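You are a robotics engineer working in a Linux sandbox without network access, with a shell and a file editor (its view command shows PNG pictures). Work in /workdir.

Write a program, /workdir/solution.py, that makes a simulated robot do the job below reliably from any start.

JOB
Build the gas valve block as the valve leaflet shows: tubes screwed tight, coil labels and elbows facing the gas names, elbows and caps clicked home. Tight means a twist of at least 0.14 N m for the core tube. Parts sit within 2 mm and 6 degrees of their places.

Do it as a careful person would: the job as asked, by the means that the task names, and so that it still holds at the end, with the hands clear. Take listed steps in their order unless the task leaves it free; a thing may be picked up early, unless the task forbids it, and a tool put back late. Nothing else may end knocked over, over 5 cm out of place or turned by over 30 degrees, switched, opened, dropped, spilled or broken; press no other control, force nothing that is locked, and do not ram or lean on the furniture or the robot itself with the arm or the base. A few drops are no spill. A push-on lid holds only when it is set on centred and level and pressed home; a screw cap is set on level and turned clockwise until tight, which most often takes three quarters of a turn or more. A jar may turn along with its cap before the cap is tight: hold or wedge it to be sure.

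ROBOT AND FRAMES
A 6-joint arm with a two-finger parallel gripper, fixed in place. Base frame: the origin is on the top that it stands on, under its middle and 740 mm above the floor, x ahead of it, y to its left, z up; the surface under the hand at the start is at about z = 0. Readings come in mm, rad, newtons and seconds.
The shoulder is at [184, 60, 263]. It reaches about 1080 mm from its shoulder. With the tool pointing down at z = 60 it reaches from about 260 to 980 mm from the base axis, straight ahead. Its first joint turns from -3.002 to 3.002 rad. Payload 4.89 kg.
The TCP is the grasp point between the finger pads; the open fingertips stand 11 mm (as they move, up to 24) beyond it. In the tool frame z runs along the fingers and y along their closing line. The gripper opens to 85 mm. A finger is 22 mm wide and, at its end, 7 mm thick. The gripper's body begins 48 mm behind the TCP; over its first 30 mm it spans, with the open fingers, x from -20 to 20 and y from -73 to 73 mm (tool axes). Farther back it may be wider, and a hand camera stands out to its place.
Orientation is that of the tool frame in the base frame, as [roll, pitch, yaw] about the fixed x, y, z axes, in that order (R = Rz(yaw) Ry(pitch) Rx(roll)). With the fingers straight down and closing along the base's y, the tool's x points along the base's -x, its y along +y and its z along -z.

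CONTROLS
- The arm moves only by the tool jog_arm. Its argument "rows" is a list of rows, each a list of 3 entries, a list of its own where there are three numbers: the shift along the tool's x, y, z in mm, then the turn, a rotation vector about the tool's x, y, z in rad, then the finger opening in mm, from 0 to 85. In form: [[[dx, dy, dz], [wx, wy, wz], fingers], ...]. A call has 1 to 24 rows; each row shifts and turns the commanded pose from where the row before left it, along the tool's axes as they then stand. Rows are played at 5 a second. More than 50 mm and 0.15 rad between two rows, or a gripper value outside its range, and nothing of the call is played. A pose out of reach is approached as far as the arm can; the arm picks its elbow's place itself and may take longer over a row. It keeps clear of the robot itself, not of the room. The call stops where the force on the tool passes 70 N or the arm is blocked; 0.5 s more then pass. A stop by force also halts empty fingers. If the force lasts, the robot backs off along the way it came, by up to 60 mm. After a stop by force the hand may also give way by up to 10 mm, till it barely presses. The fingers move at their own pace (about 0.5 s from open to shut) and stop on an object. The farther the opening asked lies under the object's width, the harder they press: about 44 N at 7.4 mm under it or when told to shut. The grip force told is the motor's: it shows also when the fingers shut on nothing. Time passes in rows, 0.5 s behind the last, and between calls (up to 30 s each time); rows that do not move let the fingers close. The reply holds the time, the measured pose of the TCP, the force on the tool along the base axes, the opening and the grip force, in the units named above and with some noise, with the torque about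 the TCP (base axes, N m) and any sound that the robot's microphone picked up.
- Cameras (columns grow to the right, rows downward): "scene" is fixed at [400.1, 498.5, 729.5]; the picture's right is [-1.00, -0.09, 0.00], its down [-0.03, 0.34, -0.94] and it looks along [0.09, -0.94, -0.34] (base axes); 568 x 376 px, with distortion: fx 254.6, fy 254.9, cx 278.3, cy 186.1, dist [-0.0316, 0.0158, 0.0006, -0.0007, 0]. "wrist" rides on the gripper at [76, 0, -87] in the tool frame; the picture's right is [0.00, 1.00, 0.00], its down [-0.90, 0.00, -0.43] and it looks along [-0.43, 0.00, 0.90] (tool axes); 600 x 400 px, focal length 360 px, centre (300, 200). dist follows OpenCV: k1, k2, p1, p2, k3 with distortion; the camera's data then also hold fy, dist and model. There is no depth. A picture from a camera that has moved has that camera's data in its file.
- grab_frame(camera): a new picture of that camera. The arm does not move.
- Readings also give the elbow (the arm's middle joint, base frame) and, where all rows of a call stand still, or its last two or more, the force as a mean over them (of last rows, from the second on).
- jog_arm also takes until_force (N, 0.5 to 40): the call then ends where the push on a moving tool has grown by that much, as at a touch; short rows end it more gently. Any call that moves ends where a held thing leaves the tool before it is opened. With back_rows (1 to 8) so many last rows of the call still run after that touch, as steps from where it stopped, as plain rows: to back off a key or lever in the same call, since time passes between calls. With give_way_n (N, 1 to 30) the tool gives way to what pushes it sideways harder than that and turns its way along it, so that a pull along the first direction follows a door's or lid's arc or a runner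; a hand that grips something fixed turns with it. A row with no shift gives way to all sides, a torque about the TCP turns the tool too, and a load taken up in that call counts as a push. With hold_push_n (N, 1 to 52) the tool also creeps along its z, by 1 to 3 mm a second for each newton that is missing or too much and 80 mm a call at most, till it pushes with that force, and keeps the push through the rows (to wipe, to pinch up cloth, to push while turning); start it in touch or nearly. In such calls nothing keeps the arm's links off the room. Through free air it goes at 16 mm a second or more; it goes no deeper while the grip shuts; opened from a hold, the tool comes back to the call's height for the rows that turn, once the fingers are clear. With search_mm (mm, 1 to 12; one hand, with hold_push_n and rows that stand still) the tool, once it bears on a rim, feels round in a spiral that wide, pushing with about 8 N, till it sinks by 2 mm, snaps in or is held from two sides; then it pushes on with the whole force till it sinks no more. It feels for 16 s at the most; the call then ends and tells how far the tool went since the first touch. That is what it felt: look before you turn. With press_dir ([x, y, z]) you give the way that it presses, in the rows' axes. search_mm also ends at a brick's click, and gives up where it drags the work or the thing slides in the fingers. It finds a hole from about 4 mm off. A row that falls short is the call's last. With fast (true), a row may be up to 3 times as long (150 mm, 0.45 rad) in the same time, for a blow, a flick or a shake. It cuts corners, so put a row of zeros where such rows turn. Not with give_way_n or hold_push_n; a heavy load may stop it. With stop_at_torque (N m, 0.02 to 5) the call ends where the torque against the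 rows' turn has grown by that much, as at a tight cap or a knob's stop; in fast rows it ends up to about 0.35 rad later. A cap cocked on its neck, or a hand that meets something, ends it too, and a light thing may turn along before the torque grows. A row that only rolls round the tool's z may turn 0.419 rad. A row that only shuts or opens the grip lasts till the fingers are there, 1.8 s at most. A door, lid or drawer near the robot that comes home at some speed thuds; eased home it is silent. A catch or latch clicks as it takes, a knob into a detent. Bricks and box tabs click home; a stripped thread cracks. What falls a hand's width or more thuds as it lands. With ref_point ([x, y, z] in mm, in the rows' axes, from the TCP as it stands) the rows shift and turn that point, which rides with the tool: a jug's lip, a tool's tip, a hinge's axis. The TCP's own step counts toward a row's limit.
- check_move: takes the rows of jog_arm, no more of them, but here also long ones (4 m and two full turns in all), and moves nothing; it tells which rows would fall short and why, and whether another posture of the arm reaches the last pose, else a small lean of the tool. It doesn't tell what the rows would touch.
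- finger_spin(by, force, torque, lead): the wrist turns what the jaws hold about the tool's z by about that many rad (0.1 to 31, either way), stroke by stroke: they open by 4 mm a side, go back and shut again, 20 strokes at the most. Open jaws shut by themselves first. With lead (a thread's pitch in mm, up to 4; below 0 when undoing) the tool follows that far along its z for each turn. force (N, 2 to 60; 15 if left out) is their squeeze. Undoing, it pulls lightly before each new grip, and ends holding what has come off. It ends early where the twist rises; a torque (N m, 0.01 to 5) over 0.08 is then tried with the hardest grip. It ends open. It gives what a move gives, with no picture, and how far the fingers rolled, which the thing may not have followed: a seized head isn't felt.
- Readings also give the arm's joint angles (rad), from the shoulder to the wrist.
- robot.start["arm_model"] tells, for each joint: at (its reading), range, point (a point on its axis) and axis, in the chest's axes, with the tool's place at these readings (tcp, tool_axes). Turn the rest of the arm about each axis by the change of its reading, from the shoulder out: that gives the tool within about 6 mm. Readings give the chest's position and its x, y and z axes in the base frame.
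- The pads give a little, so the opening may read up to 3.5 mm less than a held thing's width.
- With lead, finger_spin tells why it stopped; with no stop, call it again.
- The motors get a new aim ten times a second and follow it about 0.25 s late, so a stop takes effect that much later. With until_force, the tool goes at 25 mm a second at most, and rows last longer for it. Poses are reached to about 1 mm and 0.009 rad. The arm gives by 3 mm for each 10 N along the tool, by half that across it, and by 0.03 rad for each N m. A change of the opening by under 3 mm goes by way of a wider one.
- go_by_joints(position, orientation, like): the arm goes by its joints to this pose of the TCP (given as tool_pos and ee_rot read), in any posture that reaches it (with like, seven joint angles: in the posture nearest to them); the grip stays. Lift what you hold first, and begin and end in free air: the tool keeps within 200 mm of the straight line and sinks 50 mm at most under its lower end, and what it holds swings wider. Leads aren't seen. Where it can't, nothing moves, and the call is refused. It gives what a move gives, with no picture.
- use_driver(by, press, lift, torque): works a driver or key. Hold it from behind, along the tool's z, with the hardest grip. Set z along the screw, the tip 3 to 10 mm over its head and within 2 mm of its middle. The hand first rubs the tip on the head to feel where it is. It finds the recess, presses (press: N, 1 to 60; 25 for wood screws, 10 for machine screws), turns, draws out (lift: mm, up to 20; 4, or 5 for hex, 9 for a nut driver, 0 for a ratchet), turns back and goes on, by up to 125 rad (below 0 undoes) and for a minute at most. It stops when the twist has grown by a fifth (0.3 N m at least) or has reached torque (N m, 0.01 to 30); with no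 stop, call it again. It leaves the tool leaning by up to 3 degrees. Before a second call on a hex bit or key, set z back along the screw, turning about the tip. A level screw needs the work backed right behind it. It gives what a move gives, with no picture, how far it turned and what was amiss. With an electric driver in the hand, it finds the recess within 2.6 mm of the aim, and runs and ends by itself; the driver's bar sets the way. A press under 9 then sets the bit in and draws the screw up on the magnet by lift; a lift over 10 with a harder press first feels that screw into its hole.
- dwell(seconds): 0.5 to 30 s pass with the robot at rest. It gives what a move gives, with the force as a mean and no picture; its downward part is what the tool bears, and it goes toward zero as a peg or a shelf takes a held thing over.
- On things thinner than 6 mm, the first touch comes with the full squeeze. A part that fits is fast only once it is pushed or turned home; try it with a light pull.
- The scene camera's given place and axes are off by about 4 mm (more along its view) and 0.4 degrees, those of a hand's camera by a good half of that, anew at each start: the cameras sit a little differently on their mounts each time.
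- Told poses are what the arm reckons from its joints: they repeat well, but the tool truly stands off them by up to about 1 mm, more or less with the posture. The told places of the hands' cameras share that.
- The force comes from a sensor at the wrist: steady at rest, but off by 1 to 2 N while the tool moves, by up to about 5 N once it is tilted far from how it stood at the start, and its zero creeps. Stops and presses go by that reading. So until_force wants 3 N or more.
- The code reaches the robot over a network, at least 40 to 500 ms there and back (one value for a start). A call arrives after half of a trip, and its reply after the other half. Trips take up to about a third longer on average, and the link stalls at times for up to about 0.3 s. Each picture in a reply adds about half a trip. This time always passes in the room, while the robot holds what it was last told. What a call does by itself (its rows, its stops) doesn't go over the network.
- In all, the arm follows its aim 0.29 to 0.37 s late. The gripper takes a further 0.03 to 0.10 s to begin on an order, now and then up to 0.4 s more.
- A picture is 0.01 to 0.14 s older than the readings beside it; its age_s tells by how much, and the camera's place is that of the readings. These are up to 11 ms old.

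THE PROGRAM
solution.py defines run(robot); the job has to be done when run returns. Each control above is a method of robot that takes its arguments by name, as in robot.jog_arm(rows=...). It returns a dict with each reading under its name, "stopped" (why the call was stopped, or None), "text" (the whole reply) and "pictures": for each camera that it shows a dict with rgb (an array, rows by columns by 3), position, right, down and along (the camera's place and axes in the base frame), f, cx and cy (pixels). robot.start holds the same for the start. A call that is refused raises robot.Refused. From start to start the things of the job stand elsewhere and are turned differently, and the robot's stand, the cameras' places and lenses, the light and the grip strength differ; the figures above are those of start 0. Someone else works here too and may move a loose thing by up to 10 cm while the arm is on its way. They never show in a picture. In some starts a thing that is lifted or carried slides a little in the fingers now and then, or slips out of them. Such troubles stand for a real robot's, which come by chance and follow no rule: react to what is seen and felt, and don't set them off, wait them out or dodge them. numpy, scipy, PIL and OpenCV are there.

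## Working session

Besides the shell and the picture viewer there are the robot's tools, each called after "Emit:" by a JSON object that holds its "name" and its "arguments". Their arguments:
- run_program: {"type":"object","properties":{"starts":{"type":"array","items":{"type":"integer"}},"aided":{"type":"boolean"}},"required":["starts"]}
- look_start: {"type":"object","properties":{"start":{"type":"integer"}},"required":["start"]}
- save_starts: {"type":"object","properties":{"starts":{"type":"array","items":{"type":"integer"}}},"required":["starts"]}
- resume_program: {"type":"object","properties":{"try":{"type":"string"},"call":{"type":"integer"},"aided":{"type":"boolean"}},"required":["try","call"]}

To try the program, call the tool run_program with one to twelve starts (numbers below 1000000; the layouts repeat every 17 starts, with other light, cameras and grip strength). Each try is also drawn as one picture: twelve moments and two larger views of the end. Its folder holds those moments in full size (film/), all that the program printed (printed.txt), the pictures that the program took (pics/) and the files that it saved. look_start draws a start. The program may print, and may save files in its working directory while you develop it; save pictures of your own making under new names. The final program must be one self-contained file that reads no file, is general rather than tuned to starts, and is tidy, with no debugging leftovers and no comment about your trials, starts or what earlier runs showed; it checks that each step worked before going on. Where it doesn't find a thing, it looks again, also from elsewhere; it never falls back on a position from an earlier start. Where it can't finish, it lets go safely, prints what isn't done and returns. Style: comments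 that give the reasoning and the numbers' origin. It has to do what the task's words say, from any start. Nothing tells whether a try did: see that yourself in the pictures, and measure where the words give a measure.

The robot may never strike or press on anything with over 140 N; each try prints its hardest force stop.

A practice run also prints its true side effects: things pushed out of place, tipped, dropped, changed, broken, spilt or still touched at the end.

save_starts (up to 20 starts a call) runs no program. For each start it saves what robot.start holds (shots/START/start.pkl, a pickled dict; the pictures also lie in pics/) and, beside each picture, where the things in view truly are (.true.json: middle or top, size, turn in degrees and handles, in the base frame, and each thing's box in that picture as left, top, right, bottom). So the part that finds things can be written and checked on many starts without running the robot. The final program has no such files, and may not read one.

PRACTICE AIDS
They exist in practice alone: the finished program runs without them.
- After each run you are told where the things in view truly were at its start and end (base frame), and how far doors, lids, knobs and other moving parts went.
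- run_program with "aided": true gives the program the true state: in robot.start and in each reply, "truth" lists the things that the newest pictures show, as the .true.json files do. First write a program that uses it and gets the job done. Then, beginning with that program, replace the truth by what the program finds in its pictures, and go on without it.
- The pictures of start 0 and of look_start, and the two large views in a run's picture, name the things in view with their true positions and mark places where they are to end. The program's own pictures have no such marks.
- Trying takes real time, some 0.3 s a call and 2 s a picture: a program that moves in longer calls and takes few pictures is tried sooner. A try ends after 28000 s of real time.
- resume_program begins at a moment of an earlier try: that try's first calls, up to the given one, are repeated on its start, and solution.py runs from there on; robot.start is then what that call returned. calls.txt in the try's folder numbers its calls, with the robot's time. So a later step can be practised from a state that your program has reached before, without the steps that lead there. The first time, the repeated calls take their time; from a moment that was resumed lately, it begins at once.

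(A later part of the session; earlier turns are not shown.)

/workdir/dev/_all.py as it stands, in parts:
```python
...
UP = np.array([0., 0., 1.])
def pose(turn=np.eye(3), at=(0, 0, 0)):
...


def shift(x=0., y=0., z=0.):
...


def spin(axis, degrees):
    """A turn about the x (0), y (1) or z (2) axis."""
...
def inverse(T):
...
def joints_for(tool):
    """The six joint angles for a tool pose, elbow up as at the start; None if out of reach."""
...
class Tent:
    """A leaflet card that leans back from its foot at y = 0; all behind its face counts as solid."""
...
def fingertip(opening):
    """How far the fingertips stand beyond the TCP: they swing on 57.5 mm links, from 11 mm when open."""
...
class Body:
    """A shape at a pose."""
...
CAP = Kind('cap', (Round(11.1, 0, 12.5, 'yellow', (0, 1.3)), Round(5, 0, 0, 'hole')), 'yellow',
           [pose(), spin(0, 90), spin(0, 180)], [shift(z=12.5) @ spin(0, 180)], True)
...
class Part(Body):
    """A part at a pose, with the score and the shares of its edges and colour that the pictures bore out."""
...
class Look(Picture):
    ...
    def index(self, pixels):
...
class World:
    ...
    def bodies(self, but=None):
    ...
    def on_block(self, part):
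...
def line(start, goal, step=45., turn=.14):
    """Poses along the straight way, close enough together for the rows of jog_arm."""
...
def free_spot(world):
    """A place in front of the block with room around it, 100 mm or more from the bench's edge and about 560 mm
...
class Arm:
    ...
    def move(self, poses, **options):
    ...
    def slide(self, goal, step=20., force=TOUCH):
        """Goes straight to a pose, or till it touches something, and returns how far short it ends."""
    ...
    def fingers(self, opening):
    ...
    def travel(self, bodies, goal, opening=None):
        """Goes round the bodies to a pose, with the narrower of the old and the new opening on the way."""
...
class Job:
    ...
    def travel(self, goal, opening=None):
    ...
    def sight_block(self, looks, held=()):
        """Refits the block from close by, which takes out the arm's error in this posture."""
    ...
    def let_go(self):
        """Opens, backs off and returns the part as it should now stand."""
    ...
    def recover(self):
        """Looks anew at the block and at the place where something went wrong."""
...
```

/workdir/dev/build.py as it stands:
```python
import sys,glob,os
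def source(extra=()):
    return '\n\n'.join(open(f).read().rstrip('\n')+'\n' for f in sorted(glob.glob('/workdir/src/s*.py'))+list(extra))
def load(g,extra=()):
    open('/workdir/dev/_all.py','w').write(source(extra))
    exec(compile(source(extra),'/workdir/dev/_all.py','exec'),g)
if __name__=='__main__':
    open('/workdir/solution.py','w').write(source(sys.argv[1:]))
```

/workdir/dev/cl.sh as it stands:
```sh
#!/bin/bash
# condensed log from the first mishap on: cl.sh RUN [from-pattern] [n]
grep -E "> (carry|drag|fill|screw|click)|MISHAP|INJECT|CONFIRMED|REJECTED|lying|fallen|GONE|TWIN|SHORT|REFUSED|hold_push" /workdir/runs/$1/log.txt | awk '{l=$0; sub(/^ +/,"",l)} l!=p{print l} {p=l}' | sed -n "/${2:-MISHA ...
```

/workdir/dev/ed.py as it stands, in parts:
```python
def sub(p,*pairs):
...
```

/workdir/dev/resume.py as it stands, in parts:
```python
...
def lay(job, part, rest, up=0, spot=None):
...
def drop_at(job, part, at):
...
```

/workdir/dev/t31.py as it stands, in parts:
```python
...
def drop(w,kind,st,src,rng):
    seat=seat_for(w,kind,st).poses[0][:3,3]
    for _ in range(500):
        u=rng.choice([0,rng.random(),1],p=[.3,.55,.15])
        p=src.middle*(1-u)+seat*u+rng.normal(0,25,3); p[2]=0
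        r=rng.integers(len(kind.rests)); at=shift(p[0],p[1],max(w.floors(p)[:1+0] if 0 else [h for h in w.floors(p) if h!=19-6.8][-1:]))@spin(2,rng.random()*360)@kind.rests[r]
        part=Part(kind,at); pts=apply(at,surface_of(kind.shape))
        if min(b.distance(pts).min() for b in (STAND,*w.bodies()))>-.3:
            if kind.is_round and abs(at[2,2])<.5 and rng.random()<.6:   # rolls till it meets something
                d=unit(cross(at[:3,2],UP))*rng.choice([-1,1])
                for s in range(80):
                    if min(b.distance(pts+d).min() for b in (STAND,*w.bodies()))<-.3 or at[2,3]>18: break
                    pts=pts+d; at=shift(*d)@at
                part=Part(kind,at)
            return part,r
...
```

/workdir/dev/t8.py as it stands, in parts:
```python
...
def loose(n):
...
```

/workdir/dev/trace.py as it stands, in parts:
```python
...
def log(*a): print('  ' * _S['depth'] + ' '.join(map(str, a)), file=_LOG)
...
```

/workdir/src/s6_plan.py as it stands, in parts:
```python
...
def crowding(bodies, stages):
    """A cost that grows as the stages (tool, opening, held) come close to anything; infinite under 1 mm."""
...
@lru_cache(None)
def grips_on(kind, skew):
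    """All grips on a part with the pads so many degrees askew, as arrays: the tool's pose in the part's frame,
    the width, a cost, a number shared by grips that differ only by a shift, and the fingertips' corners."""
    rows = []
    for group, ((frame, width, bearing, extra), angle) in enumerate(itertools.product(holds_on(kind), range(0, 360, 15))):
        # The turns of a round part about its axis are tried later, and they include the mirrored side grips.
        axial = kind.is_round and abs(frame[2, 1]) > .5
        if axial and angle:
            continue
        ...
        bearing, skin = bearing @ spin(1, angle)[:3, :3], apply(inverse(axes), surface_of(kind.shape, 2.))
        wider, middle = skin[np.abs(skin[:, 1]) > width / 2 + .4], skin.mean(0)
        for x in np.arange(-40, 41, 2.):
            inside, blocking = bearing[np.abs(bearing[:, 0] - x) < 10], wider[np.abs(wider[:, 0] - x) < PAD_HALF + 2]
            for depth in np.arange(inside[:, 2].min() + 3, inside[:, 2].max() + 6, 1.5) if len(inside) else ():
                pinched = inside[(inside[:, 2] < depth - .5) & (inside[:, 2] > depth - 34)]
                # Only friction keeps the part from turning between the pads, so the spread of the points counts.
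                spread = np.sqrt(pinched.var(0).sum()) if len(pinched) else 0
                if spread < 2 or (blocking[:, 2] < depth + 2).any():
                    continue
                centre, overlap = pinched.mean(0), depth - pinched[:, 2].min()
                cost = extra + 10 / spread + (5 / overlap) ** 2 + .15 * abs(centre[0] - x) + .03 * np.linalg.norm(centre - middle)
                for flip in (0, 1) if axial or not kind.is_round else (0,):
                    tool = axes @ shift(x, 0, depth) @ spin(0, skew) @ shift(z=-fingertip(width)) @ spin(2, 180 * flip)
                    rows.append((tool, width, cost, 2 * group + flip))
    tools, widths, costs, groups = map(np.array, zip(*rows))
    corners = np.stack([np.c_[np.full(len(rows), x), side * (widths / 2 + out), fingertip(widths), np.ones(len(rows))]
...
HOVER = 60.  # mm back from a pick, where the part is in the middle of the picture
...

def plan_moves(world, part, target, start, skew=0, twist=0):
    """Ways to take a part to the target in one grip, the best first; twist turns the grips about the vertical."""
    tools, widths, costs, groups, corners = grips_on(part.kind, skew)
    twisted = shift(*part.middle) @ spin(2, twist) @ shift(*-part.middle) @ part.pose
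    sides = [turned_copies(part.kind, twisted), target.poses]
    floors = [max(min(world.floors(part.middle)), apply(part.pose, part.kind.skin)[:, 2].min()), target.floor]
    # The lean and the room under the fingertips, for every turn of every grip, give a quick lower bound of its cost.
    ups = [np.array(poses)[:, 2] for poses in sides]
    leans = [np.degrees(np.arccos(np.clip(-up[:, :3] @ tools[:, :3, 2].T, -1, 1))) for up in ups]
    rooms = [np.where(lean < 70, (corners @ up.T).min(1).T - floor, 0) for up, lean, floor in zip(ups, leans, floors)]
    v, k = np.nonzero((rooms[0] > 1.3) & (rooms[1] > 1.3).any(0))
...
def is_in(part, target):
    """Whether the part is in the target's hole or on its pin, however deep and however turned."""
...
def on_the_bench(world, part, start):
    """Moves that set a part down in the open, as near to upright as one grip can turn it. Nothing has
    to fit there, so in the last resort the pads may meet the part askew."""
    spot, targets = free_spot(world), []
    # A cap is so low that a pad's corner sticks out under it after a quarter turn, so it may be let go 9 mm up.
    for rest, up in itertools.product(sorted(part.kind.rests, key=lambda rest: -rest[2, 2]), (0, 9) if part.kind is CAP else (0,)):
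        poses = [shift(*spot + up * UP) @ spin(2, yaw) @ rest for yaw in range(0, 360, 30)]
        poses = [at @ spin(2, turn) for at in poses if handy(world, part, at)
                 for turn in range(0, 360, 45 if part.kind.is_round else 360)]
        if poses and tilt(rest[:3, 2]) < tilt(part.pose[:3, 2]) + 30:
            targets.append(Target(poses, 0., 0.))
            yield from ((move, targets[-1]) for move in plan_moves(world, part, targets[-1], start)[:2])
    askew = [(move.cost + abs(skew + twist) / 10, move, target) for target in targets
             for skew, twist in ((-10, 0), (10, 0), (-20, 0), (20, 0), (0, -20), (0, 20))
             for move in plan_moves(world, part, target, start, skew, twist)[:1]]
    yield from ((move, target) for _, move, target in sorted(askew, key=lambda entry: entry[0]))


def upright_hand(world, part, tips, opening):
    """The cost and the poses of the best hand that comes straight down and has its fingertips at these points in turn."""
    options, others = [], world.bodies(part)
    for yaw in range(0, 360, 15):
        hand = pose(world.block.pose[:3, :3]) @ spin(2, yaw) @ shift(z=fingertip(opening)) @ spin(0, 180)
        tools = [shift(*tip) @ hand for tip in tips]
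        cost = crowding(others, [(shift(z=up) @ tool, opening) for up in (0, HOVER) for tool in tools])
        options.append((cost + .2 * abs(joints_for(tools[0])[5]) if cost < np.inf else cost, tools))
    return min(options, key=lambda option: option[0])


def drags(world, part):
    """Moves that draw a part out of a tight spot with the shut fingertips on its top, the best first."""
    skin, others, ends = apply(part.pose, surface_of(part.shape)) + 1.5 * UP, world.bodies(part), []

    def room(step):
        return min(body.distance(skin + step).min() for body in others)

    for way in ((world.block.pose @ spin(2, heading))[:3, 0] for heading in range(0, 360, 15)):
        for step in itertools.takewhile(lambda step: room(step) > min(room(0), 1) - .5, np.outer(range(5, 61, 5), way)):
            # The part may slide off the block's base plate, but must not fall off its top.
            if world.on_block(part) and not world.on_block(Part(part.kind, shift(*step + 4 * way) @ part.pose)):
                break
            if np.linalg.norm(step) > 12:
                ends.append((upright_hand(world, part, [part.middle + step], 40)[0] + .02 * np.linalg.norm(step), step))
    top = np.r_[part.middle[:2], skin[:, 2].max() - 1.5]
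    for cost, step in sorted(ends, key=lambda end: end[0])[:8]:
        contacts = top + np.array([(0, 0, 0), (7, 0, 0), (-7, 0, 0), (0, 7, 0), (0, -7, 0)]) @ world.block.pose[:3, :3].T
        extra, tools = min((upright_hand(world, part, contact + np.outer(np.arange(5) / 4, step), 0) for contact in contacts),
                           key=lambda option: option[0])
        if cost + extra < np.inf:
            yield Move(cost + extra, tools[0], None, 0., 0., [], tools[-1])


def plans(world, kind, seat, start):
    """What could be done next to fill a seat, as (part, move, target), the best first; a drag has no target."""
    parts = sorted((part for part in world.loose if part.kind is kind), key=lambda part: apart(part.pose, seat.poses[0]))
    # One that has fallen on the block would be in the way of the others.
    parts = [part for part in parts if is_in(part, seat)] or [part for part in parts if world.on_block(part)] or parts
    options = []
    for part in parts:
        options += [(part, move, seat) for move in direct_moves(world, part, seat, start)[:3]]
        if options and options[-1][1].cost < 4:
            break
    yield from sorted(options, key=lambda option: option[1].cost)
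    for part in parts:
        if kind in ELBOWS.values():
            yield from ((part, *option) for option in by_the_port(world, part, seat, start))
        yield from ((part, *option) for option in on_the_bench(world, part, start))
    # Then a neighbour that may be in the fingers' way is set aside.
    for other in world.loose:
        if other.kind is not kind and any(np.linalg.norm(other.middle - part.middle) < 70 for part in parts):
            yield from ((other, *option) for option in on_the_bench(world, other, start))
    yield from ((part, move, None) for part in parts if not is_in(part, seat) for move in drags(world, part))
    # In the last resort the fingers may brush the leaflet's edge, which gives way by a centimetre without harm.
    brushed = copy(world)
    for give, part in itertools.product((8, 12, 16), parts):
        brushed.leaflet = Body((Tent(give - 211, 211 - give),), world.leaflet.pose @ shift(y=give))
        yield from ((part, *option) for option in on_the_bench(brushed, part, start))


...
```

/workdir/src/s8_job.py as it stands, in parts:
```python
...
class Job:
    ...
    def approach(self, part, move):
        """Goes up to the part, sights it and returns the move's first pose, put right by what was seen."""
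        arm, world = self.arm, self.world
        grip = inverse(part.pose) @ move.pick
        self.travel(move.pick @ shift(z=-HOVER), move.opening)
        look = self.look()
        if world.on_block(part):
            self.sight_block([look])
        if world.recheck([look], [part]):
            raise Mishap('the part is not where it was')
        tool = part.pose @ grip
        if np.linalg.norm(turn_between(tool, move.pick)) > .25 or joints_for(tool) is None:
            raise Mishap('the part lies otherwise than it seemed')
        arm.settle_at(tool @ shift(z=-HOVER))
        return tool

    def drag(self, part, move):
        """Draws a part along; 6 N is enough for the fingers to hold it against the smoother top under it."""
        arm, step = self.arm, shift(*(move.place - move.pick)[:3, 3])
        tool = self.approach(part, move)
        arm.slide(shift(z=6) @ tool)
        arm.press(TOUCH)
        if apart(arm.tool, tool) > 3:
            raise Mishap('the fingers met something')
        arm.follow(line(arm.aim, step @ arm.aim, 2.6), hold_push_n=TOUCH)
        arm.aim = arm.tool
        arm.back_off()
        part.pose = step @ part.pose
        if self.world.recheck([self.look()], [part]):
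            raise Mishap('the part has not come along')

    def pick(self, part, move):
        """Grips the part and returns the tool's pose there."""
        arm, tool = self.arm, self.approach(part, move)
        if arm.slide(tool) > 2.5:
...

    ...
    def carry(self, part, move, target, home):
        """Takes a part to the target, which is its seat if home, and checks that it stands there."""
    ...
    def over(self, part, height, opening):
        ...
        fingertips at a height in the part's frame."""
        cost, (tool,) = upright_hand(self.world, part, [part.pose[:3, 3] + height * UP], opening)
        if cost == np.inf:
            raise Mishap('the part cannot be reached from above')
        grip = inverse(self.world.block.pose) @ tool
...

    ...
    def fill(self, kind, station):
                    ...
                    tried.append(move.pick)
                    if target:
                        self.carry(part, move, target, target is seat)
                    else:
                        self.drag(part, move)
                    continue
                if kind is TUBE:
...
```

Emit:
{"name": "resume_program", "arguments": {"try": "023_start175", "call": 420, "aided": true}}

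```text
start 175: the program ran to its end; ended at 1699 s after 435 calls; force stops 0; side effects: none; picture: runs/027_start175/film.png
truly, at the start (base frame, mm): valve plunger middle [1018.0, 393.0, 20.0], turned -47.0 degrees; valve coil middle [621.0, 374.0, 17.0], turned 70.0 degrees; valve plunger middle [521.0, 249.0, 20.0], turned -176.0 degrees; valve coil middle [350.0, -95.0, 17.0], turned -130.0 degrees; valve plunger middle [546.0, 440.0, 20.0], turned 93.0 degrees; valve coil middle [492.0, 58.0, 22.0], turned 125.0 degrees; core tube middle [916.0, 277.0, 30.0], turned 132.0 degrees; coil cap middle [290.0, 97.0, 6.0], turned 4.0 degrees; green hose elbow middle [782.0, 235.0, 8.0], turned 151.0 degrees; core tube middle [838.0, 389.0, 43.0], turned -126.0 degrees; coil cap middle [578.0, -83.0, 6.0], turned -81.0 degrees; red hose elbow middle [640.0, 78.0, 8.0], turned -5.0 degrees; core tube middle [776.0, 542.0, 30.0], turned -142.0 degrees; coil cap middle [430.0, 230.0, 6.0], turned 54.0 degrees; blue hose elbow middle [711.0, 503.0, 9.0], turned -119.0 degrees; red guide post middle [352.0, -194.0, 43.0], turned -135.0 degrees
truly, at the end (base frame, mm): valve coil middle [692.0, 249.0, 72.0], turned -135.0 degrees; valve coil middle [599.0, 156.0, 72.0], turned -135.0 degrees; valve coil middle [646.0, 202.0, 72.0], turned -135.0 degrees; core tube middle [595.0, 160.0, 67.0], turned 73.0 degrees; coil cap middle [688.0, 253.0, 96.0], turned 14.0 degrees; green hose elbow middle [653.0, 288.0, 46.0], turned -135.0 degrees; coil cap middle [390.0, 393.0, 6.0], turned 72.0 degrees; red hose elbow middle [606.0, 242.0, 46.0], turned -135.0 degrees; core tube middle [642.0, 206.0, 67.0], turned -162.0 degrees; coil cap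 middle [615.0, 187.0, 49.0], turned -82.0 degrees; blue hose elbow middle [559.0, 195.0, 46.0], turned -136.0 degrees; gas manifold middle [629.0, 219.0, 22.0], turned -135.0 degrees; valve leaflet middle [810.0, 33.0, 133.0], turned -136.0 degrees; coil rack middle [452.0, 55.0, 8.0], turned -134.0 degrees; plunger rack middle [838.0, 389.0, 10.0], turned -126.0 degrees
cap, green station: the part has not come along
cap, green station: the part has not come along
cap, red station: the part has not come along
cap, red station: the part has not come along
cap, red station: no such part is in reach
cap, red station: no such part is in reach
cap, red station: no such part is in reach
Stopped: the cap of the red station could not be fitted.
Not done: cap (red), cap (blue)
calls 435 cpu 133 MB 221
```

```bash
cd /workdir/dev; ./cl.sh 027_start175 "fill" 80 220; grep -A16 "> drag" ../runs/027_start175/log.txt | grep -E "drag|jog|recheck" | cut -c1-200 | head -70
```

```text
> fill cap green
> drag <cap [-35.9  -4.6  43. ] t0> <move c11.4 w0 o0 lean 0/0>
#172 t1241 jog 10 {'hold_push_n': 6.0} -> [-35.2  26.7  76.5] F[-0.6  0.4  0.3] w0.0  
recheck <cap [-36.4  17.9  43. ] t0> moved 2.3 e0.13 c0.02 [err [ 15.6 -14.1   0.2] tilt 0/0] GONE
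! MISHAP the part has not come along
lying cap 7 cpu 0: <cap [-35.4  -2.8  43. ] t0> e0.92 c0.78 [err [-0.6 -0.3  0.2] tilt 0/0]
CONFIRMED <cap [-35.9  -2.8  43. ] t0> e0.85 c0.68 [err [-0.3  0.   0.2] tilt 0/0]
> drag <cap [-35.9  -2.8  43. ] t0> <move c6.6 w0 o0 lean 0/0>
#222 t1327 jog 14 {'hold_push_n': 6.0} -> [-34.1 -45.2  66.7] F[ 0.  -1.4  2.2] w0.0  
recheck <cap [-38.  -35.9  43. ] t0> moved 4.0 e0.21 c0.00 [err [-19.2  23.1   0.2] tilt 0/0] GONE
! MISHAP the part has not come along
lying cap 7 cpu 0: <cap [-35.8  -6.6  43. ] t0> e0.92 c0.78 [err [-0.7  0.4  0.2] tilt 0/0]
CONFIRMED <cap [-36.   -6.4  43. ] t0> e0.85 c0.71 [err [-0.4  0.3  0.2] tilt 0/0]
> drag <cap [-36.   -6.4  43. ] t0> <move c6.7 w0 o0 lean 0/0>
#273 t1416 jog 12 {'hold_push_n': 6.0} -> [-35.8 -42.2  79.1] F[ 1.8 -1.6  6.5] w0.0  
> carry <cap [-35.9 -35.   43. ] t0> <move c14.2 w22 o30 lean 0/0> <target [-66.   20.   89.5]> True
> fill cap red
> drag <cap [34.7 13.1 43. ] t0> <move c8.7 w0 o0 lean 0/0>
#302 t1473 jog 20 {'hold_push_n': 6.0} -> [ 35.3 -43.   66.7] F[ 2.6 -3.6  7. ] w0.0  
recheck <cap [ 36.2 -33.1  43. ] t0> moved 4.1 e0.17 c0.00 [err [-36.6  33.8   0.2] tilt 0/0] GONE
! MISHAP the part has not come along
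lying cap 7 cpu 0: <cap [33.3 16.5 43. ] t0> e0.94 c0.76 [err [-0.7  0.5  0.2] tilt 0/0]
CONFIRMED <cap [33. 17. 43.] t0> e0.87 c0.70 [err [-0.   0.3  0.2] tilt 0/0]
> drag <cap [33. 17. 43.] t0> <move c8.2 w0 o0 lean 0/0>
#352 t1553 jog 22 {'hold_push_n': 6.0} -> [ 32.7 -44.   66.7] F[ 2.7 -3.8  7.6] w0.0  
recheck <cap [ 32.5 -38.1  43. ] t0> moved 1.3 e-0.02 c0.00 [err [-37.4  37.8   0.2] tilt 0/0] GONE
! MISHAP the part has not come along
lying cap 7 cpu 0: <cap [32.3 15.7 43. ] t0> e0.95 c0.73 [err [-0.4 -0.3  0.2] tilt 0/0]
CONFIRMED <cap [32.  16.3 43. ] t0> e0.84 c0.71 [err [ 0.2 -0.5  0.2] tilt 0/0]
! MISHAP the cap of the red station could not be fitted
  > drag <cap [-35.9  -4.6  43. ] t0> <move c11.4 w0 o0 lean 0/0>
      #166 t1229 jog 15  -> [-36.3   2.9 140. ] F[ 0.3  0.1 -0.2] w0.0  
      #167 t1231 jog 3  -> [-35.8   1.7 139.3] F[0.1 0.4 0.8] w0.0  
      recheck <cap [-34.9  -5.3  43. ] t0> moved 1.3 e0.90 c0.71 [err [-0.8  0.4  0.2] tilt 0/0] 
      #169 t1232 jog 3  -> [-35.1   1.5 139.3] F[-0.5  0.2  0.4] w0.0  
    #170 t1236 jog 3 {'until_force': 6.0} -> [-35.2   1.4  85.7] F[-0.9  0.3  0.3] w0.0  
    #171 t1238 jog 7 {'until_force': 6.0} -> [-35.3   1.8  79.1] F[-0.4  0.4  0.9] w0.0 stopped in row 7: FORCE 
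    #172 t1241 jog 10 {'hold_push_n': 6.0} -> [-35.2  26.7  76.5] F[-0.6  0.4  0.3] w0.0  
    #173 t1244 jog 4 {'until_force': 15} -> [-34.7  26.5 136.5] F[-0.1  0.1  0.1] w0.0  
    recheck <cap [-36.4  17.9  43. ] t0> moved 2.3 e0.13 c0.02 [err [ 15.6 -14.1   0.2] tilt 0/0] GONE
  > drag <cap [-35.9  -2.8  43. ] t0> <move c6.6 w0 o0 lean 0/0>
      #216 t1315 jog 17  -> [-35.5 -10.3 139.6] F[ 0.2  0.6 -0.1] w0.0  
      #217 t1316 jog 3  -> [-36.3  -9.7 139.4] F[-0.5 -0.1 -0.2] w0.0  
      recheck <cap [-34.8  -3.3  43. ] t0> moved 1.2 e0.93 c0.74 [err [-0.5 -0.2  0.2] tilt 0/0] 
      #219 t1318 jog 3  -> [-34.4  -9.9 139.8] F[-0.2  0.1  0. ] w0.0  
    #220 t1321 jog 3 {'until_force': 6.0} -> [-34.5 -10.   86.1] F[-0.4 -0.1  0.5] w0.0  
    #221 t1324 jog 7 {'until_force': 6.0} -> [-34.5 -10.1  79.2] F[ 0.2 -0.3  1.2] w0.0 stopped in row 7: FORCE 
    #222 t1327 jog 14 {'hold_push_n': 6.0} -> [-34.1 -45.2  66.7] F[ 0.  -1.4  2.2] w0.0  
    #223 t1330 jog 4 {'until_force': 15} -> [-33.5 -45.6 125.9] F[ 0.2  0.2 -0.7] w0.0  
    recheck <cap [-38.  -35.9  43. ] t0> moved 4.0 e0.21 c0.00 [err [-19.2  23.1   0.2] tilt 0/0] GONE
  > drag <cap [-36.   -6.4  43. ] t0> <move c6.7 w0 o0 lean 0/0>
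      #266 t1403 jog 24  -> [-39.8 -12.6 140.4] F[0.1 0.3 0.4] w0.0  
      #267 t1404 jog 2  -> [-36.4 -13.8 140. ] F[-0.3 -0.5  0.4] w0.0  
      #268 t1406 jog 3  -> [-36.  -12.6 140. ] F[ 0.1 -0.2  0.6] w0.0  
      recheck <cap [-35.7  -6.   43. ] t0> moved 0.5 e0.90 c0.79 [err [-0.4  0.3  0.2] tilt 0/0] 
      #270 t1408 jog 3  -> [-35.9 -12.7 139.4] F[0.  0.5 0. ] w0.0  
    #271 t1411 jog 3 {'until_force': 6.0} -> [-35.4 -13.2  85.2] F[-0.2  0.3  0.1] w0.0  
    #272 t1413 jog 7 {'until_force': 6.0} -> [-35.4 -12.9  79.3] F[-0.3  0.5  1.2] w0.0 stopped in row 7: FORCE 
    #273 t1416 jog 12 {'hold_push_n': 6.0} -> [-35.8 -42.2  79.1] F[ 1.8 -1.6  6.5] w0.0  
    #274 t1419 jog 3 {'until_force': 15} -> [-35.2 -43.2 136.1] F[-0.7 -0.3  0. ] w0.0  
    recheck <cap [-35.9 -35.   43. ] t0> moved 1.0 e0.89 c0.85 [err [ 0.2 -0.1  0.2] tilt 0/0] 
  > drag <cap [34.7 13.1 43. ] t0> <move c8.7 w0 o0 lean 0/0>
      #296 t1460 jog 3  -> [ 34.4   5.4 139.7] F[ 0.4  0.5 -0.1] w0.0  
      #297 t1461 jog 3  -> [ 34.8   6.4 139.4] F[-0.1  0.   0.1] w0.0  
      recheck <cap [35.3 12.8 43. ] t0> moved 0.7 e0.81 c0.70 [err [-0.6 -0.2  0.2] tilt 0/0] 
      #299 t1463 jog 3  -> [ 35.3   5.8 139.5] F[0.4 0.3 0.1] w0.0  
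    #300 t1466 jog 3 {'until_force': 6.0} -> [36.2  5.3 85.6] F[0.5 0.5 0.3] w0.0  
    #301 t1468 jog 7 {'until_force': 6.0} -> [35.6  5.5 79.3] F[-0.4  0.1  1.1] w0.0 stopped in row 7: FORCE 
    #302 t1473 jog 20 {'hold_push_n': 6.0} -> [ 35.3 -43.   66.7] F[ 2.6 -3.6  7. ] w0.0  
    #303 t1476 jog 3 {'until_force': 15} -> [ 35.8 -44.5 124.1] F[-0.5  0.2 -0.6] w0.0  
    recheck <cap [ 36.2 -33.1  43. ] t0> moved 4.1 e0.17 c0.00 [err [-36.6  33.8   0.2] tilt 0/0] GONE
  > drag <cap [33. 17. 43.] t0> <move c8.2 w0 o0 lean 0/0>
      #346 t1538 jog 15  -> [ 32.9   9.7 140.2] F[ 0.2  0.6 -0.1] w0.0  
      #347 t1540 jog 3  -> [ 33.1  10.4 139. ] F[ 0.3 -0.1 -0.1] w0.0  
      recheck <cap [33.5 16.2 43. ] t0> moved 1.0 e0.71 c0.71 [err [0.2 0.6 0.2] tilt 0/0] 
      #349 t1542 jog 3  -> [ 33.9   8.9 140.2] F[-0.3  0.5  0.9] w0.0  
    #350 t1545 jog 3 {'until_force': 6.0} -> [33.2  9.2 86.3] F[0.1 0.  0.7] w0.0  
    #351 t1547 jog 7 {'until_force': 6.0} -> [32.8  9.1 79.2] F[-0.7  0.   1. ] w0.0 stopped in row 7: FORCE 
    #352 t1553 jog 22 {'hold_push_n': 6.0} -> [ 32.7 -44.   66.7] F[ 2.7 -3.8  7.6] w0.0  
    #353 t1556 jog 3 {'until_force': 15} -> [ 33.3 -46.3 124.4] F[0.  0.2 0.2] w0.0  
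    recheck <cap [ 32.5 -38.1  43. ] t0> moved 1.3 e-0.02 c0.00 [err [-37.4  37.8   0.2] tilt 0/0] GONE
```

```bash
cd /workdir/dev; cat > /tmp/sab3.py <<'E'
STATE = '/workdir/runs/023_start175/st/0420_cap_green.pkl'
LAST = 3
def sabotage(job):
    w = job.world; arm = job.arm
    caps = [p for p in w.loose if p.kind is CAP]
    for cap, at in ((caps[1], shift(33, 16, 98)), (caps[2], shift(-33, 22, 98))):
        drop_at(job, cap, at)
        cap = [p for p in w.loose if p.kind is CAP and w.on_block(p)][0]
        hand = pose(w.block.pose[:3, :3]) @ shift(z=fingertip(22)) @ spin(0, 180)
        tools = [shift(*cap.pose[:3, 3] + 5 * UP) @ hand @ spin(2, a) for a in (0, 180)]
        tool = min((t for t in tools if joints_for(t) is not None), key=lambda t: abs(joints_for(t)[5]))
        job.travel(shift(z=60) @ tool, 30.)
        look = job.look(); job.sight_block([look])
        arm.slide(shift(z=12) @ tool); log('short', arm.slide(tool, 1.5))
        arm.fingers(0.); log('width', arm.width)
        arm.move(line(arm.aim, shift(z=70) @ arm.aim, 10.)); job.look(); log('width', arm.width)
        goal = shift(*(free_spot(w) + 12 * UP - tool[:3, 3] + fingertip(22) * UP)) @ tool
        arm.held = Part(CAP, inverse(tool) @ shift(z=-4) @ cap.pose); arm.held_width = arm.width; w.loose.remove(cap)
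        try:
            job.travel(shift(z=20) @ goal); job.look(); arm.slide(shift(z=-10) @ goal, 3.); job.let_go()
        except Mishap as e: log('sab', e)
        job.recover()
E
python build.py trace.py state.py resume.py /tmp/sab3.py
```

```text
(no output)
```

Emit:
{"name": "resume_program", "arguments": {"try": "023_start175", "call": 420, "aided": true}}

```text
start 175: the program ran to its end; ended at 1232 s after 180 calls; force stops 0; side effects: none; picture: runs/028_start175/film.png
truly, at the start (base frame, mm): valve plunger middle [1018.0, 393.0, 20.0], turned -47.0 degrees; valve coil middle [621.0, 374.0, 17.0], turned 70.0 degrees; valve plunger middle [521.0, 249.0, 20.0], turned -176.0 degrees; valve coil middle [350.0, -95.0, 17.0], turned -130.0 degrees; valve plunger middle [546.0, 440.0, 20.0], turned 93.0 degrees; valve coil middle [492.0, 58.0, 22.0], turned 125.0 degrees; core tube middle [916.0, 277.0, 30.0], turned 132.0 degrees; coil cap middle [290.0, 97.0, 6.0], turned 4.0 degrees; green hose elbow middle [782.0, 235.0, 8.0], turned 151.0 degrees; core tube middle [838.0, 389.0, 43.0], turned -126.0 degrees; coil cap middle [578.0, -83.0, 6.0], turned -81.0 degrees; red hose elbow middle [640.0, 78.0, 8.0], turned -5.0 degrees; core tube middle [776.0, 542.0, 30.0], turned -142.0 degrees; coil cap middle [430.0, 230.0, 6.0], turned 54.0 degrees; blue hose elbow middle [711.0, 503.0, 9.0], turned -119.0 degrees; red guide post middle [352.0, -194.0, 43.0], turned -135.0 degrees
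truly, at the end (base frame, mm): valve coil middle [692.0, 249.0, 72.0], turned -135.0 degrees; valve coil middle [599.0, 156.0, 72.0], turned -135.0 degrees; valve coil middle [646.0, 202.0, 72.0], turned -135.0 degrees; core tube middle [595.0, 160.0, 67.0], turned 73.0 degrees; coil cap middle [344.0, 250.0, 6.0], turned 36.0 degrees; green hose elbow middle [653.0, 288.0, 46.0], turned -135.0 degrees; core tube middle [688.0, 253.0, 67.0], turned -132.0 degrees; coil cap middle [578.0, -83.0, 6.0], turned -81.0 degrees; red hose elbow middle [606.0, 242.0, 46.0], turned -135.0 degrees; core tube middle [642.0, 206.0, 67.0], turned -162.0 degrees; coil cap middle [416.0, 377.0, 6.0], turned 126.0 degrees; blue hose elbow middle [559.0, 195.0, 46.0], turned -136.0 degrees; gas manifold middle [629.0, 219.0, 22.0], turned -135.0 degrees; valve leaflet middle [810.0, 33.0, 133.0], turned -136.0 degrees; coil rack middle [452.0, 55.0, 8.0], turned -134.0 degrees; plunger rack middle [838.0, 389.0, 10.0], turned -126.0 degrees
Not done: cap (green), cap (red), cap (blue)
calls 180 cpu 9 MB 218
```

```bash
cd /workdir/dev; grep -B5 -A12 "^ *short" ../runs/028_start175/log.txt | cut -c1-160; ls ../runs/023_start172
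```

```text
#57 t1052 jog 3  -> [ 31.4  14.2 132.3] F[0.  0.6 0.2] w30.4  
#58 grab wrist
> sight_block [1]
#59 t1055 jog 3 {'until_force': 6.0} -> [32.8 13.3 84.6] F[-0.5  0.3  0.5] w29.9  
#60 t1057 jog 8 {'until_force': 6.0} -> [32.6 13.3 72.9] F[-0.2  0.   0.7] w29.9  
short 1.286850733787511
#61 t1059 jog 2  -> [32.6 13.3 73.1] F[ 0.2 -0.3  1.3] w21.5  
width 21.5
#62 t1061 jog 7  -> [ 32.5  13.3 142.6] F[-0.5 -0.3 -0.4] w21.5  
#63 grab wrist
width 21.5
#65 t1064 jog 9  -> [  41.3 -260.9   57.1] F[-1.  -0.5  0.5] w21.5  
#66 t1066 jog 3  -> [  39.7 -260.1   55.5] F[-0.1  0.4 -0.4] w21.5  
#67 grab wrist
#68 t1069 jog 10 {'until_force': 6.0} -> [  39.5 -260.    30. ] F[-0.5 -0.1  1.4] w21.5 stopped in row 10: FORCE 
> let_go
  #69 t1071 jog 2  -> [  39.5 -260.    29.9] F[-0.2  0.   0.5] w29.9  
  #70 t1074 jog 4 {'until_force': 15} -> [  39.8 -260.1   90.3] F[-0.6  0.  -0.1] w29.9  
--
#147 t1183 jog 3  -> [-34.4  21.6 131.9] F[-1.   0.7  0.7] w29.9  
#148 grab wrist
> sight_block [1]
#149 t1186 jog 3 {'until_force': 6.0} -> [-32.8  20.9  84.8] F[-0.5 -0.4  1.1] w29.9  
#150 t1188 jog 8 {'until_force': 6.0} -> [-32.9  21.   72.2] F[-0.5 -0.2  1. ] w29.9  
short 0.1953104260315505
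#151 t1190 jog 2  -> [-32.9  21.   72.1] F[-0.3  0.3  0.5] w21.5  
width 21.5
#152 t1192 jog 7  -> [-33.5  21.1 142.4] F[-0.3  0.  -0.6] w21.5  
#153 grab wrist
width 21.5
#155 t1196 jog 10  -> [ 180.  -219.7   56.9] F[-0.3 -0.3  0.6] w21.5  
#156 t1197 jog 3  -> [ 180.2 -219.6   56.8] F[-0.4  0.1  0.3] w21.5  
#157 grab wrist
#158 t1200 jog 10 {'until_force': 6.0} -> [ 180.4 -219.9   29. ] F[0.6 0.6 1.4] w21.5 stopped in row 10: FORCE 
> let_go
  #159 t1202 jog 2  -> [ 180.4 -219.9   29. ] F[0.3 0.4 0.6] w29.6  
  #160 t1205 jog 3 {'until_force': 15} -> [ 180.5 -220.    89. ] F[-0.5  0.2 -0.1] w29.9  
calls.txt
film
film.png
fr
log.txt
pics
printed.txt
solution.py
st
```

```bash
cd /workdir/dev; export OMP_NUM_THREADS=1; python - <<'E'
from ed import sub
sub('src/s6_plan.py',
("""    yield from ((part, move, None) for part in parts if not is_in(part, seat) for move in drags(world, part))
    # In the last resort the fingers may brush the leaflet's edge, which gives way by a centimetre without harm.
    brushed = copy(world)
    for give, part in itertools.product((8, 12, 16), parts):
        brushed.leaflet = Body((Tent(give - 211, 211 - give),), world.leaflet.pose @ shift(y=give))
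        yield from ((part, *option) for option in on_the_bench(brushed, part, start))
""","""    # In the last resort the fingers may brush the leaflet's edge, which gives way by a centimetre without harm,
    # and come down on the tops of fitted parts, where a touch stops them.
    brushed = copy(world)
    for give, part in itertools.product((8, 12, 16), parts):
        brushed.leaflet = Body((Tent(give - 211, 211 - give),), world.leaflet.pose @ shift(y=give))
        brushed.fitted = [Part(other.kind, shift(z=-.6 * give) @ other.pose) for other in world.fitted]
        yield from ((part, *option) for option in on_the_bench(brushed, part, start))
    yield from ((part, move, None) for part in parts if not is_in(part, seat) for move in drags(world, part))
"""))
E
python t35.py; (timeout 540 python t31.py $(seq -s, 4 5 400) > /tmp/mc_a.txt 2>&1 &) ; timeout 540 python t31.py $(seq -s, 404 5 800) > /tmp/mc_b.txt 2>&1; sleep 5; cat /tmp/mc_a.txt /tmp/mc_b.txt | wc -l; grep -hE "drag|FAIL|\(\(" /tmp/mc_a.txt /tmp/mc_b.txt | cut -c1-250
```

```text
[(array([  50., -285.,    6.]), 180.0), (array([36., 13., 49.]), 0.0)]
(True, ['bench c11 w22 l0/0 t0', 'seat c8 w22 l0/0 t0']) 8.41444444656372
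(True, ['^', 'bench c12 w22 l60/30 t90', '^', 'bench c11 w22 l60/30 t0', 'seat c8 w22 l0/0 t0']) 4.059112071990967
119
```

```bash
tail -n 4 /tmp/mc_a.txt /tmp/mc_b.txt | cut -c1-250; grep -c OK /tmp/mc_a.txt /tmp/mc_b.txt; awk -F'|' '{print $5,$6,$8,$9}' /tmp/mc_a.txt /tmp/mc_b.txt | head -0; grep -hE "\| [0-9]{2,}s" /tmp/mc_a.txt /tmp/mc_b.txt | cut -c1-250 | head -20
```

```text
==> /tmp/mc_a.txt <==
269 | 100 | OK   | cap | green | t0 | [245. 122.   6.] | r542 near 38 | 1s | seat c8 w22 l0/0 t0
274 | 110 | OK   | cap | blue | t180 | [86. 74.  6.] | r549 near 3 | 12s | bench c9 w22 l0/0 t180 | ^ | bench c13 w22 l60/30 t90 | ^ | bench c12 w22 l30/60 t0 | seat c8 w22 l0/0 t0
279 | 111 | OK   | cap | green | t180 | [ 150. -101.    6.] | r397 near 23 | 6s | ^ | bench c12 w22 l30/60 t90 | ^ | bench c11 w22 l30/60 t0 | seat c8 w22 l0/0 t0
284 | 106 | OK   | cap | red | t0 | [ 49. 118.   6.] | r644 near 47 | 1s | seat c8 w22 l0/0 t0

==> /tmp/mc_b.txt <==
694 | 100 | OK   | cap | red | t180 | [  30. -101.    6.] | r599 near 34 | 7s | ^ | bench c12 w22 l30/60 t90 | ^ | bench c11 w22 l30/60 t0 | seat c8 w22 l0/0 t0
699 | 118 | OK   | cap | blue | t0 | [304. -70.  11.] | r297 near 2 | 1s | seat c12 w22 l30/30 t0
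704 | 113 | OK   | cap | red | t0 | [66. 78.  6.] | r664 near 7 | 1s | seat c10 w22 l0/0 t0
709 | 115 | OK   | cap | blue | t90 | [229. -23.  16.] | r378 near 2 | 5s | bench c4 w12 l0/0 t90 | ^ | bench c11 w22 l30/60 t0 | seat c8 w22 l0/0 t0
/tmp/mc_a.txt:57
/tmp/mc_b.txt:62
69 | 102 | OK   | cap | red | t180 | [25. 60. 14.] | r589 near 1 | 12s | ^ | bench c10 w22 l15/15 t180 | ^ | bench c12 w22 l60/30 t90 | ^ | bench c12 w22 l30/60 t0 | seat c8 w22 l0/0 t0
109 | 111 | OK   | cap | red | t180 | [ 19. -25.  49.] | r548 near 0 | 30s | ^ | bench c12 w22 l0/0 t180 | ^ | bench c12 w22 l60/30 t90 | ^ | bench c12 w22 l30/60 t0 | seat c8 w22 l0/0 t0
204 | 114 | OK   | cap | red | t0 | [ 28. -17.  49.] | r613 near 2 | 22s | bench c14 w22 l0/0 t0 | seat c8 w22 l0/0 t0
254 | 106 | OK   | cap | red | t90 | [62. 54. 19.] | r595 near 1 | 14s | ^ | bench c9 w22 l15/18 t90 | ^ | bench c11 w22 l30/60 t0 | seat c8 w22 l0/0 t0
274 | 110 | OK   | cap | blue | t180 | [86. 74.  6.] | r549 near 3 | 12s | bench c9 w22 l0/0 t180 | ^ | bench c13 w22 l60/30 t90 | ^ | bench c12 w22 l30/60 t0 | seat c8 w22 l0/0 t0
439 | 109 | OK   | cap | blue | t180 | [33. 28. 49.] | r581 near 2 | 14s | bench c12 w22 l0/0 t180 | ^ | bench c12 w22 l30/60 t90 | ^ | bench c11 w22 l30/60 t0 | seat c8 w22 l0/0 t0
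489 | 118 | OK   | cap | red | t180 | [28. 16. 49.] | r580 near 1 | 13s | bench c11 w22 l0/0 t180 | ^ | bench c12 w22 l60/30 t90 | ^ | bench c12 w22 l30/60 t0 | seat c8 w22 l0/0 t0
604 | 105 | OK   | cap | green | t180 | [-93.  21.  49.] | r695 near 0 | 22s | bench c9 w22 l0/0 t180 | ^ | bench c12 w22 l60/30 t90 | ^ | bench c11 w22 l60/30 t0 | seat c8 w22 l0/0 t0
```

```bash
cd /workdir/dev; export OMP_NUM_THREADS=1; sed -e 's/p=\[.3,.55,.15\]/p=[0,0,1]/' t31.py > t36.py; (timeout 500 python t36.py $(python -c "print(','.join(str(5*k+r) for k in range(200,300) for r in (2,4,1)))") > /tmp/mc_a.txt 2>&1 &) ; timeout 500 python t36.py $(python -c "print(','.join(str(5*k+r) for k in range(300,400) for r in (3,4,0)))") > /tmp/mc_b.txt 2>&1; sleep 3; cat /tmp/mc_a.txt /tmp/mc_b.txt | awk -F'|' '{print $3,$4}' | sort | uniq -c; grep -hE "drag|FAIL|\(\(" /tmp/mc_a.txt /tmp/mc_b.txt | cut -c1-250
```

```text
      2  FAIL   cap 
      4  OK     blue elbow 
     32  OK     cap 
     18  OK     coil 
     16  OK     core tube 
      6  OK     green elbow 
     18  OK     plunger 
      6  OK     red elbow 
1009 | 114 | OK   | cap | green | t0 | [-37.  60.  14.] | r703 near 2 | 44s | drag c4 to [-37.  90.  14.] | seat c8 w22 l0/0 t0
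1029 | 111 | FAIL | cap | blue | t0 | [43. 61. 14.] | r575 near 2 | 34s | NONE
1529 | 113 | OK   | cap | green | t180 | [-118.  -10.   14.] | r801 near 1 | 23s | drag c4 to [-126.   19.   14.] | bench c9 w22 l15/15 t180 | ^ | bench c12 w22 l60/30 t90 | ^ | bench c12 w22 l30/60 t0 | seat c8 w22 l0/0 t0
1539 | 116 | FAIL | cap | red | t180 | [-60.  54.  14.] | r722 near 1 | 36s | NONE
1559 | 107 | OK   | cap | blue | t0 | [ 47. -16.  49.] | r616 near -0 | 20s | drag c5 to [ 35. -38.  49.] | seat c11 w22 l0/0 t0
```

```bash
cd /workdir/dev; export OMP_NUM_THREADS=1; cp ../src/s6_plan.py /tmp/s6_keep.py; sed -i 's/if spread < 2 or/if spread < 1 or/' ../src/s6_plan.py; timeout 500 python t36.py 1009,1029,1529,1539,1559 | cut -c1-250; cp /tmp/s6_keep.py ../src/s6_plan.py
```

```text
1009 | 114 | OK   | cap | green | t0 | [-37.  60.  14.] | r703 near 2 | 2s | seat c16 w22 l15/15 t0
1029 | 111 | OK   | cap | blue | t0 | [43. 61. 14.] | r575 near 2 | 5s | ^ | bench c13 w22 l15/15 t0 | seat c8 w22 l0/0 t0
1529 | 113 | OK   | cap | green | t180 | [-118.  -10.   14.] | r801 near 1 | 2s | bench c10 w22 l0/0 t180 | bench c18 w22 l60/30 t90 | seat c18 w22 l30/60 t0
1539 | 116 | FAIL | cap | red | t180 | [-60.  54.  14.] | r722 near 1 | 65s | NONE
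1559 | 107 | OK   | cap | blue | t0 | [ 47. -16.  49.] | r616 near -0 | 41s | ^ | bench c12 w22 l0/0 t0 | seat c8 w22 l0/0 t0
[(('cap', False), 1), (('cap', True), 4)]
```

```bash
cd /workdir/dev; export OMP_NUM_THREADS=1; python - <<'E'
from ed import sub
import re
s=open('/workdir/src/s6_plan.py').read()
a=s.index('def drags(world, part):'); b=s.index('def plans(world, kind, seat, start):')
s=s[:a]+s[b:]
open('/workdir/src/s6_plan.py','w').write(s)
sub('src/s6_plan.py',
("    yield from ((part, move, None) for part in parts if not is_in(part, seat) for move in drags(world, part))\n",""),
("as (part, move, target), the best first; a drag has no target.","as (part, move, target), the best first."),
("def grips_on(kind, skew):","def grips_on(kind, skew, firm):"),
("if spread < 2 or","if spread < (2 if firm else 1) or"),
("def plan_moves(world, part, target, start, skew=0, twist=0):","def plan_moves(world, part, target, start, skew=0, twist=0, firm=True):"),
("grips_on(part.kind, skew)","grips_on(part.kind, skew, firm)"),
("so in the last resort the pads may meet the part askew.","so in the last resort the pads may meet the part askew or hold only its edge."),
("for skew, twist in ((-10, 0),","for skew, twist in ((0, 0), (-10, 0),"),
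("plan_moves(world, part, target, start, skew, twist)[:1]]","plan_moves(world, part, target, start, skew, twist, firm=False)[:1]]"),
('''def upright_hand(world, part, tips, opening):
    """The cost and the poses of the best hand that comes straight down and has its fingertips at these points in turn."""
    options, others = [], world.bodies(part)
    for yaw in range(0, 360, 15):
        hand = pose(world.block.pose[:3, :3]) @ spin(2, yaw) @ shift(z=fingertip(opening)) @ spin(0, 180)
        tools = [shift(*tip) @ hand for tip in tips]
        cost = crowding(others, [(shift(z=up) @ tool, opening) for up in (0, HOVER) for tool in tools])
        options.append((cost + .2 * abs(joints_for(tools[0])[5]) if cost < np.inf else cost, tools))
    return min(options, key=lambda option: option[0])
''','''def upright_hand(world, part, height, opening):
    """The best pose that has the fingers straight down and their tips at a height over a part's origin; None if none."""
    tips = pose(world.block.pose[:3, :3], part.pose[:3, 3] + (height + fingertip(opening)) * UP)
    tools = [tips @ spin(2, yaw) @ spin(0, 180) for yaw in range(0, 360, 15)]
    costs = [crowding(world.bodies(part), [(shift(z=up) @ tool, opening) for up in (0, HOVER)]) for tool in tools]
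    options = [(cost + .2 * abs(joints_for(tool)[5]), tool) for cost, tool in zip(costs, tools) if cost < np.inf]
    return min(options, key=lambda option: option[0])[1] if options else None
'''))
s=open('/workdir/src/s8_job.py').read()
a=s.index('    def drag(self, part, move):'); b=s.index('    def pick(self, part, move):')
s=s[:a]+s[b:]
open('/workdir/src/s8_job.py','w').write(s)
sub('src/s8_job.py',
("""                    if target:
                        self.carry(part, move, target, target is seat)
                    else:
                        self.drag(part, move)
""","""                    self.carry(part, move, target, target is seat)
"""),
("""        cost, (tool,) = upright_hand(self.world, part, [part.pose[:3, 3] + height * UP], opening)
        if cost == np.inf:
""","""        tool = upright_hand(self.world, part, height, opening)
        if tool is None:
"""),
("returns the move's first pose, put right","returns the pick's pose, put right"))
E
timeout 500 python t36.py 1009,1029,1529,1539,1559 | cut -c1-250
cat > /tmp/sab.py <<'E'
STATE = '/workdir/runs/023_start175/st/0420_cap_green.pkl'
LAST = 4
def sabotage(job):
    w = job.world; caps = [p for p in w.loose if p.kind is CAP]
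    try: lay(job, caps[0], CAP.rests[1], 9)
    except Mishap: job.recover()
    drop_at(job, caps[1], shift(33, 14, 98))
    try: drop_at(job, caps[2], shift(-33, 58, 60))
    except Exception as e: log('sab', e); drop_at(job, caps[2], shift(-33, 60, 98))
E
python build.py trace.py state.py resume.py /tmp/sab.py
```

```text
1009 | 114 | OK   | cap | green | t0 | [-37.  60.  14.] | r703 near 2 | 15s | ^ | bench c13 w22 l15/15 t0 | seat c8 w22 l0/0 t0
1029 | 111 | OK   | cap | blue | t0 | [43. 61. 14.] | r575 near 2 | 15s | ^ | bench c11 w22 l15/15 t0 | seat c8 w22 l0/0 t0
1529 | 113 | OK   | cap | green | t180 | [-118.  -10.   14.] | r801 near 1 | 15s | ^ | bench c9 w22 l10/10 t180 | ^ | bench c12 w22 l60/30 t90 | ^ | bench c11 w22 l60/30 t0 | seat c8 w22 l0/0 t0
1539 | 116 | FAIL | cap | red | t180 | [-60.  54.  14.] | r722 near 1 | 54s | NONE
1559 | 107 | OK   | cap | blue | t0 | [ 47. -16.  49.] | r616 near -0 | 45s | ^ | bench c12 w22 l0/0 t0 | seat c8 w22 l0/0 t0
[(('cap', False), 1), (('cap', True), 4)]
```

Emit:
{"name": "resume_program", "arguments": {"try": "023_start175", "call": 420, "aided": true}}

```text
start 175: the program ran to its end; ended at 1540 s after 356 calls; force stops 0; side effects: none; picture: runs/029_start175/film.png
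truly, at the start (base frame, mm): valve plunger middle [1018.0, 393.0, 20.0], turned -47.0 degrees; valve coil middle [621.0, 374.0, 17.0], turned 70.0 degrees; valve plunger middle [521.0, 249.0, 20.0], turned -176.0 degrees; valve coil middle [350.0, -95.0, 17.0], turned -130.0 degrees; valve plunger middle [546.0, 440.0, 20.0], turned 93.0 degrees; valve coil middle [492.0, 58.0, 22.0], turned 125.0 degrees; core tube middle [916.0, 277.0, 30.0], turned 132.0 degrees; coil cap middle [290.0, 97.0, 6.0], turned 4.0 degrees; green hose elbow middle [782.0, 235.0, 8.0], turned 151.0 degrees; core tube middle [838.0, 389.0, 43.0], turned -126.0 degrees; coil cap middle [578.0, -83.0, 6.0], turned -81.0 degrees; red hose elbow middle [640.0, 78.0, 8.0], turned -5.0 degrees; core tube middle [776.0, 542.0, 30.0], turned -142.0 degrees; coil cap middle [430.0, 230.0, 6.0], turned 54.0 degrees; blue hose elbow middle [711.0, 503.0, 9.0], turned -119.0 degrees; red guide post middle [352.0, -194.0, 43.0], turned -135.0 degrees
truly, at the end (base frame, mm): valve coil middle [692.0, 249.0, 72.0], turned -135.0 degrees; valve coil middle [599.0, 156.0, 72.0], turned -135.0 degrees; valve coil middle [646.0, 202.0, 72.0], turned -135.0 degrees; core tube middle [595.0, 160.0, 67.0], turned 73.0 degrees; coil cap middle [642.0, 206.0, 96.0], turned 92.0 degrees; green hose elbow middle [653.0, 288.0, 46.0], turned -135.0 degrees; core tube middle [688.0, 253.0, 67.0], turned -132.0 degrees; coil cap middle [595.0, 160.0, 96.0], turned 28.0 degrees; red hose elbow middle [606.0, 242.0, 46.0], turned -135.0 degrees; core tube middle [642.0, 206.0, 67.0], turned -162.0 degrees; coil cap middle [688.0, 253.0, 96.0], turned -97.0 degrees; blue hose elbow middle [559.0, 195.0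, 46.0], turned -136.0 degrees; gas manifold middle [629.0, 219.0, 22.0], turned -135.0 degrees; coil rack middle [452.0, 55.0, 8.0], turned -134.0 degrees; valve leaflet middle [810.0, 33.0, 133.0], turned -136.0 degrees; plunger rack middle [838.0, 389.0, 10.0], turned -126.0 degrees
cap, green station: the part does not stand where it was put
cap, blue station: the part does not stand where it was put
The valve block is built.
calls 356 cpu 59 MB 220
```

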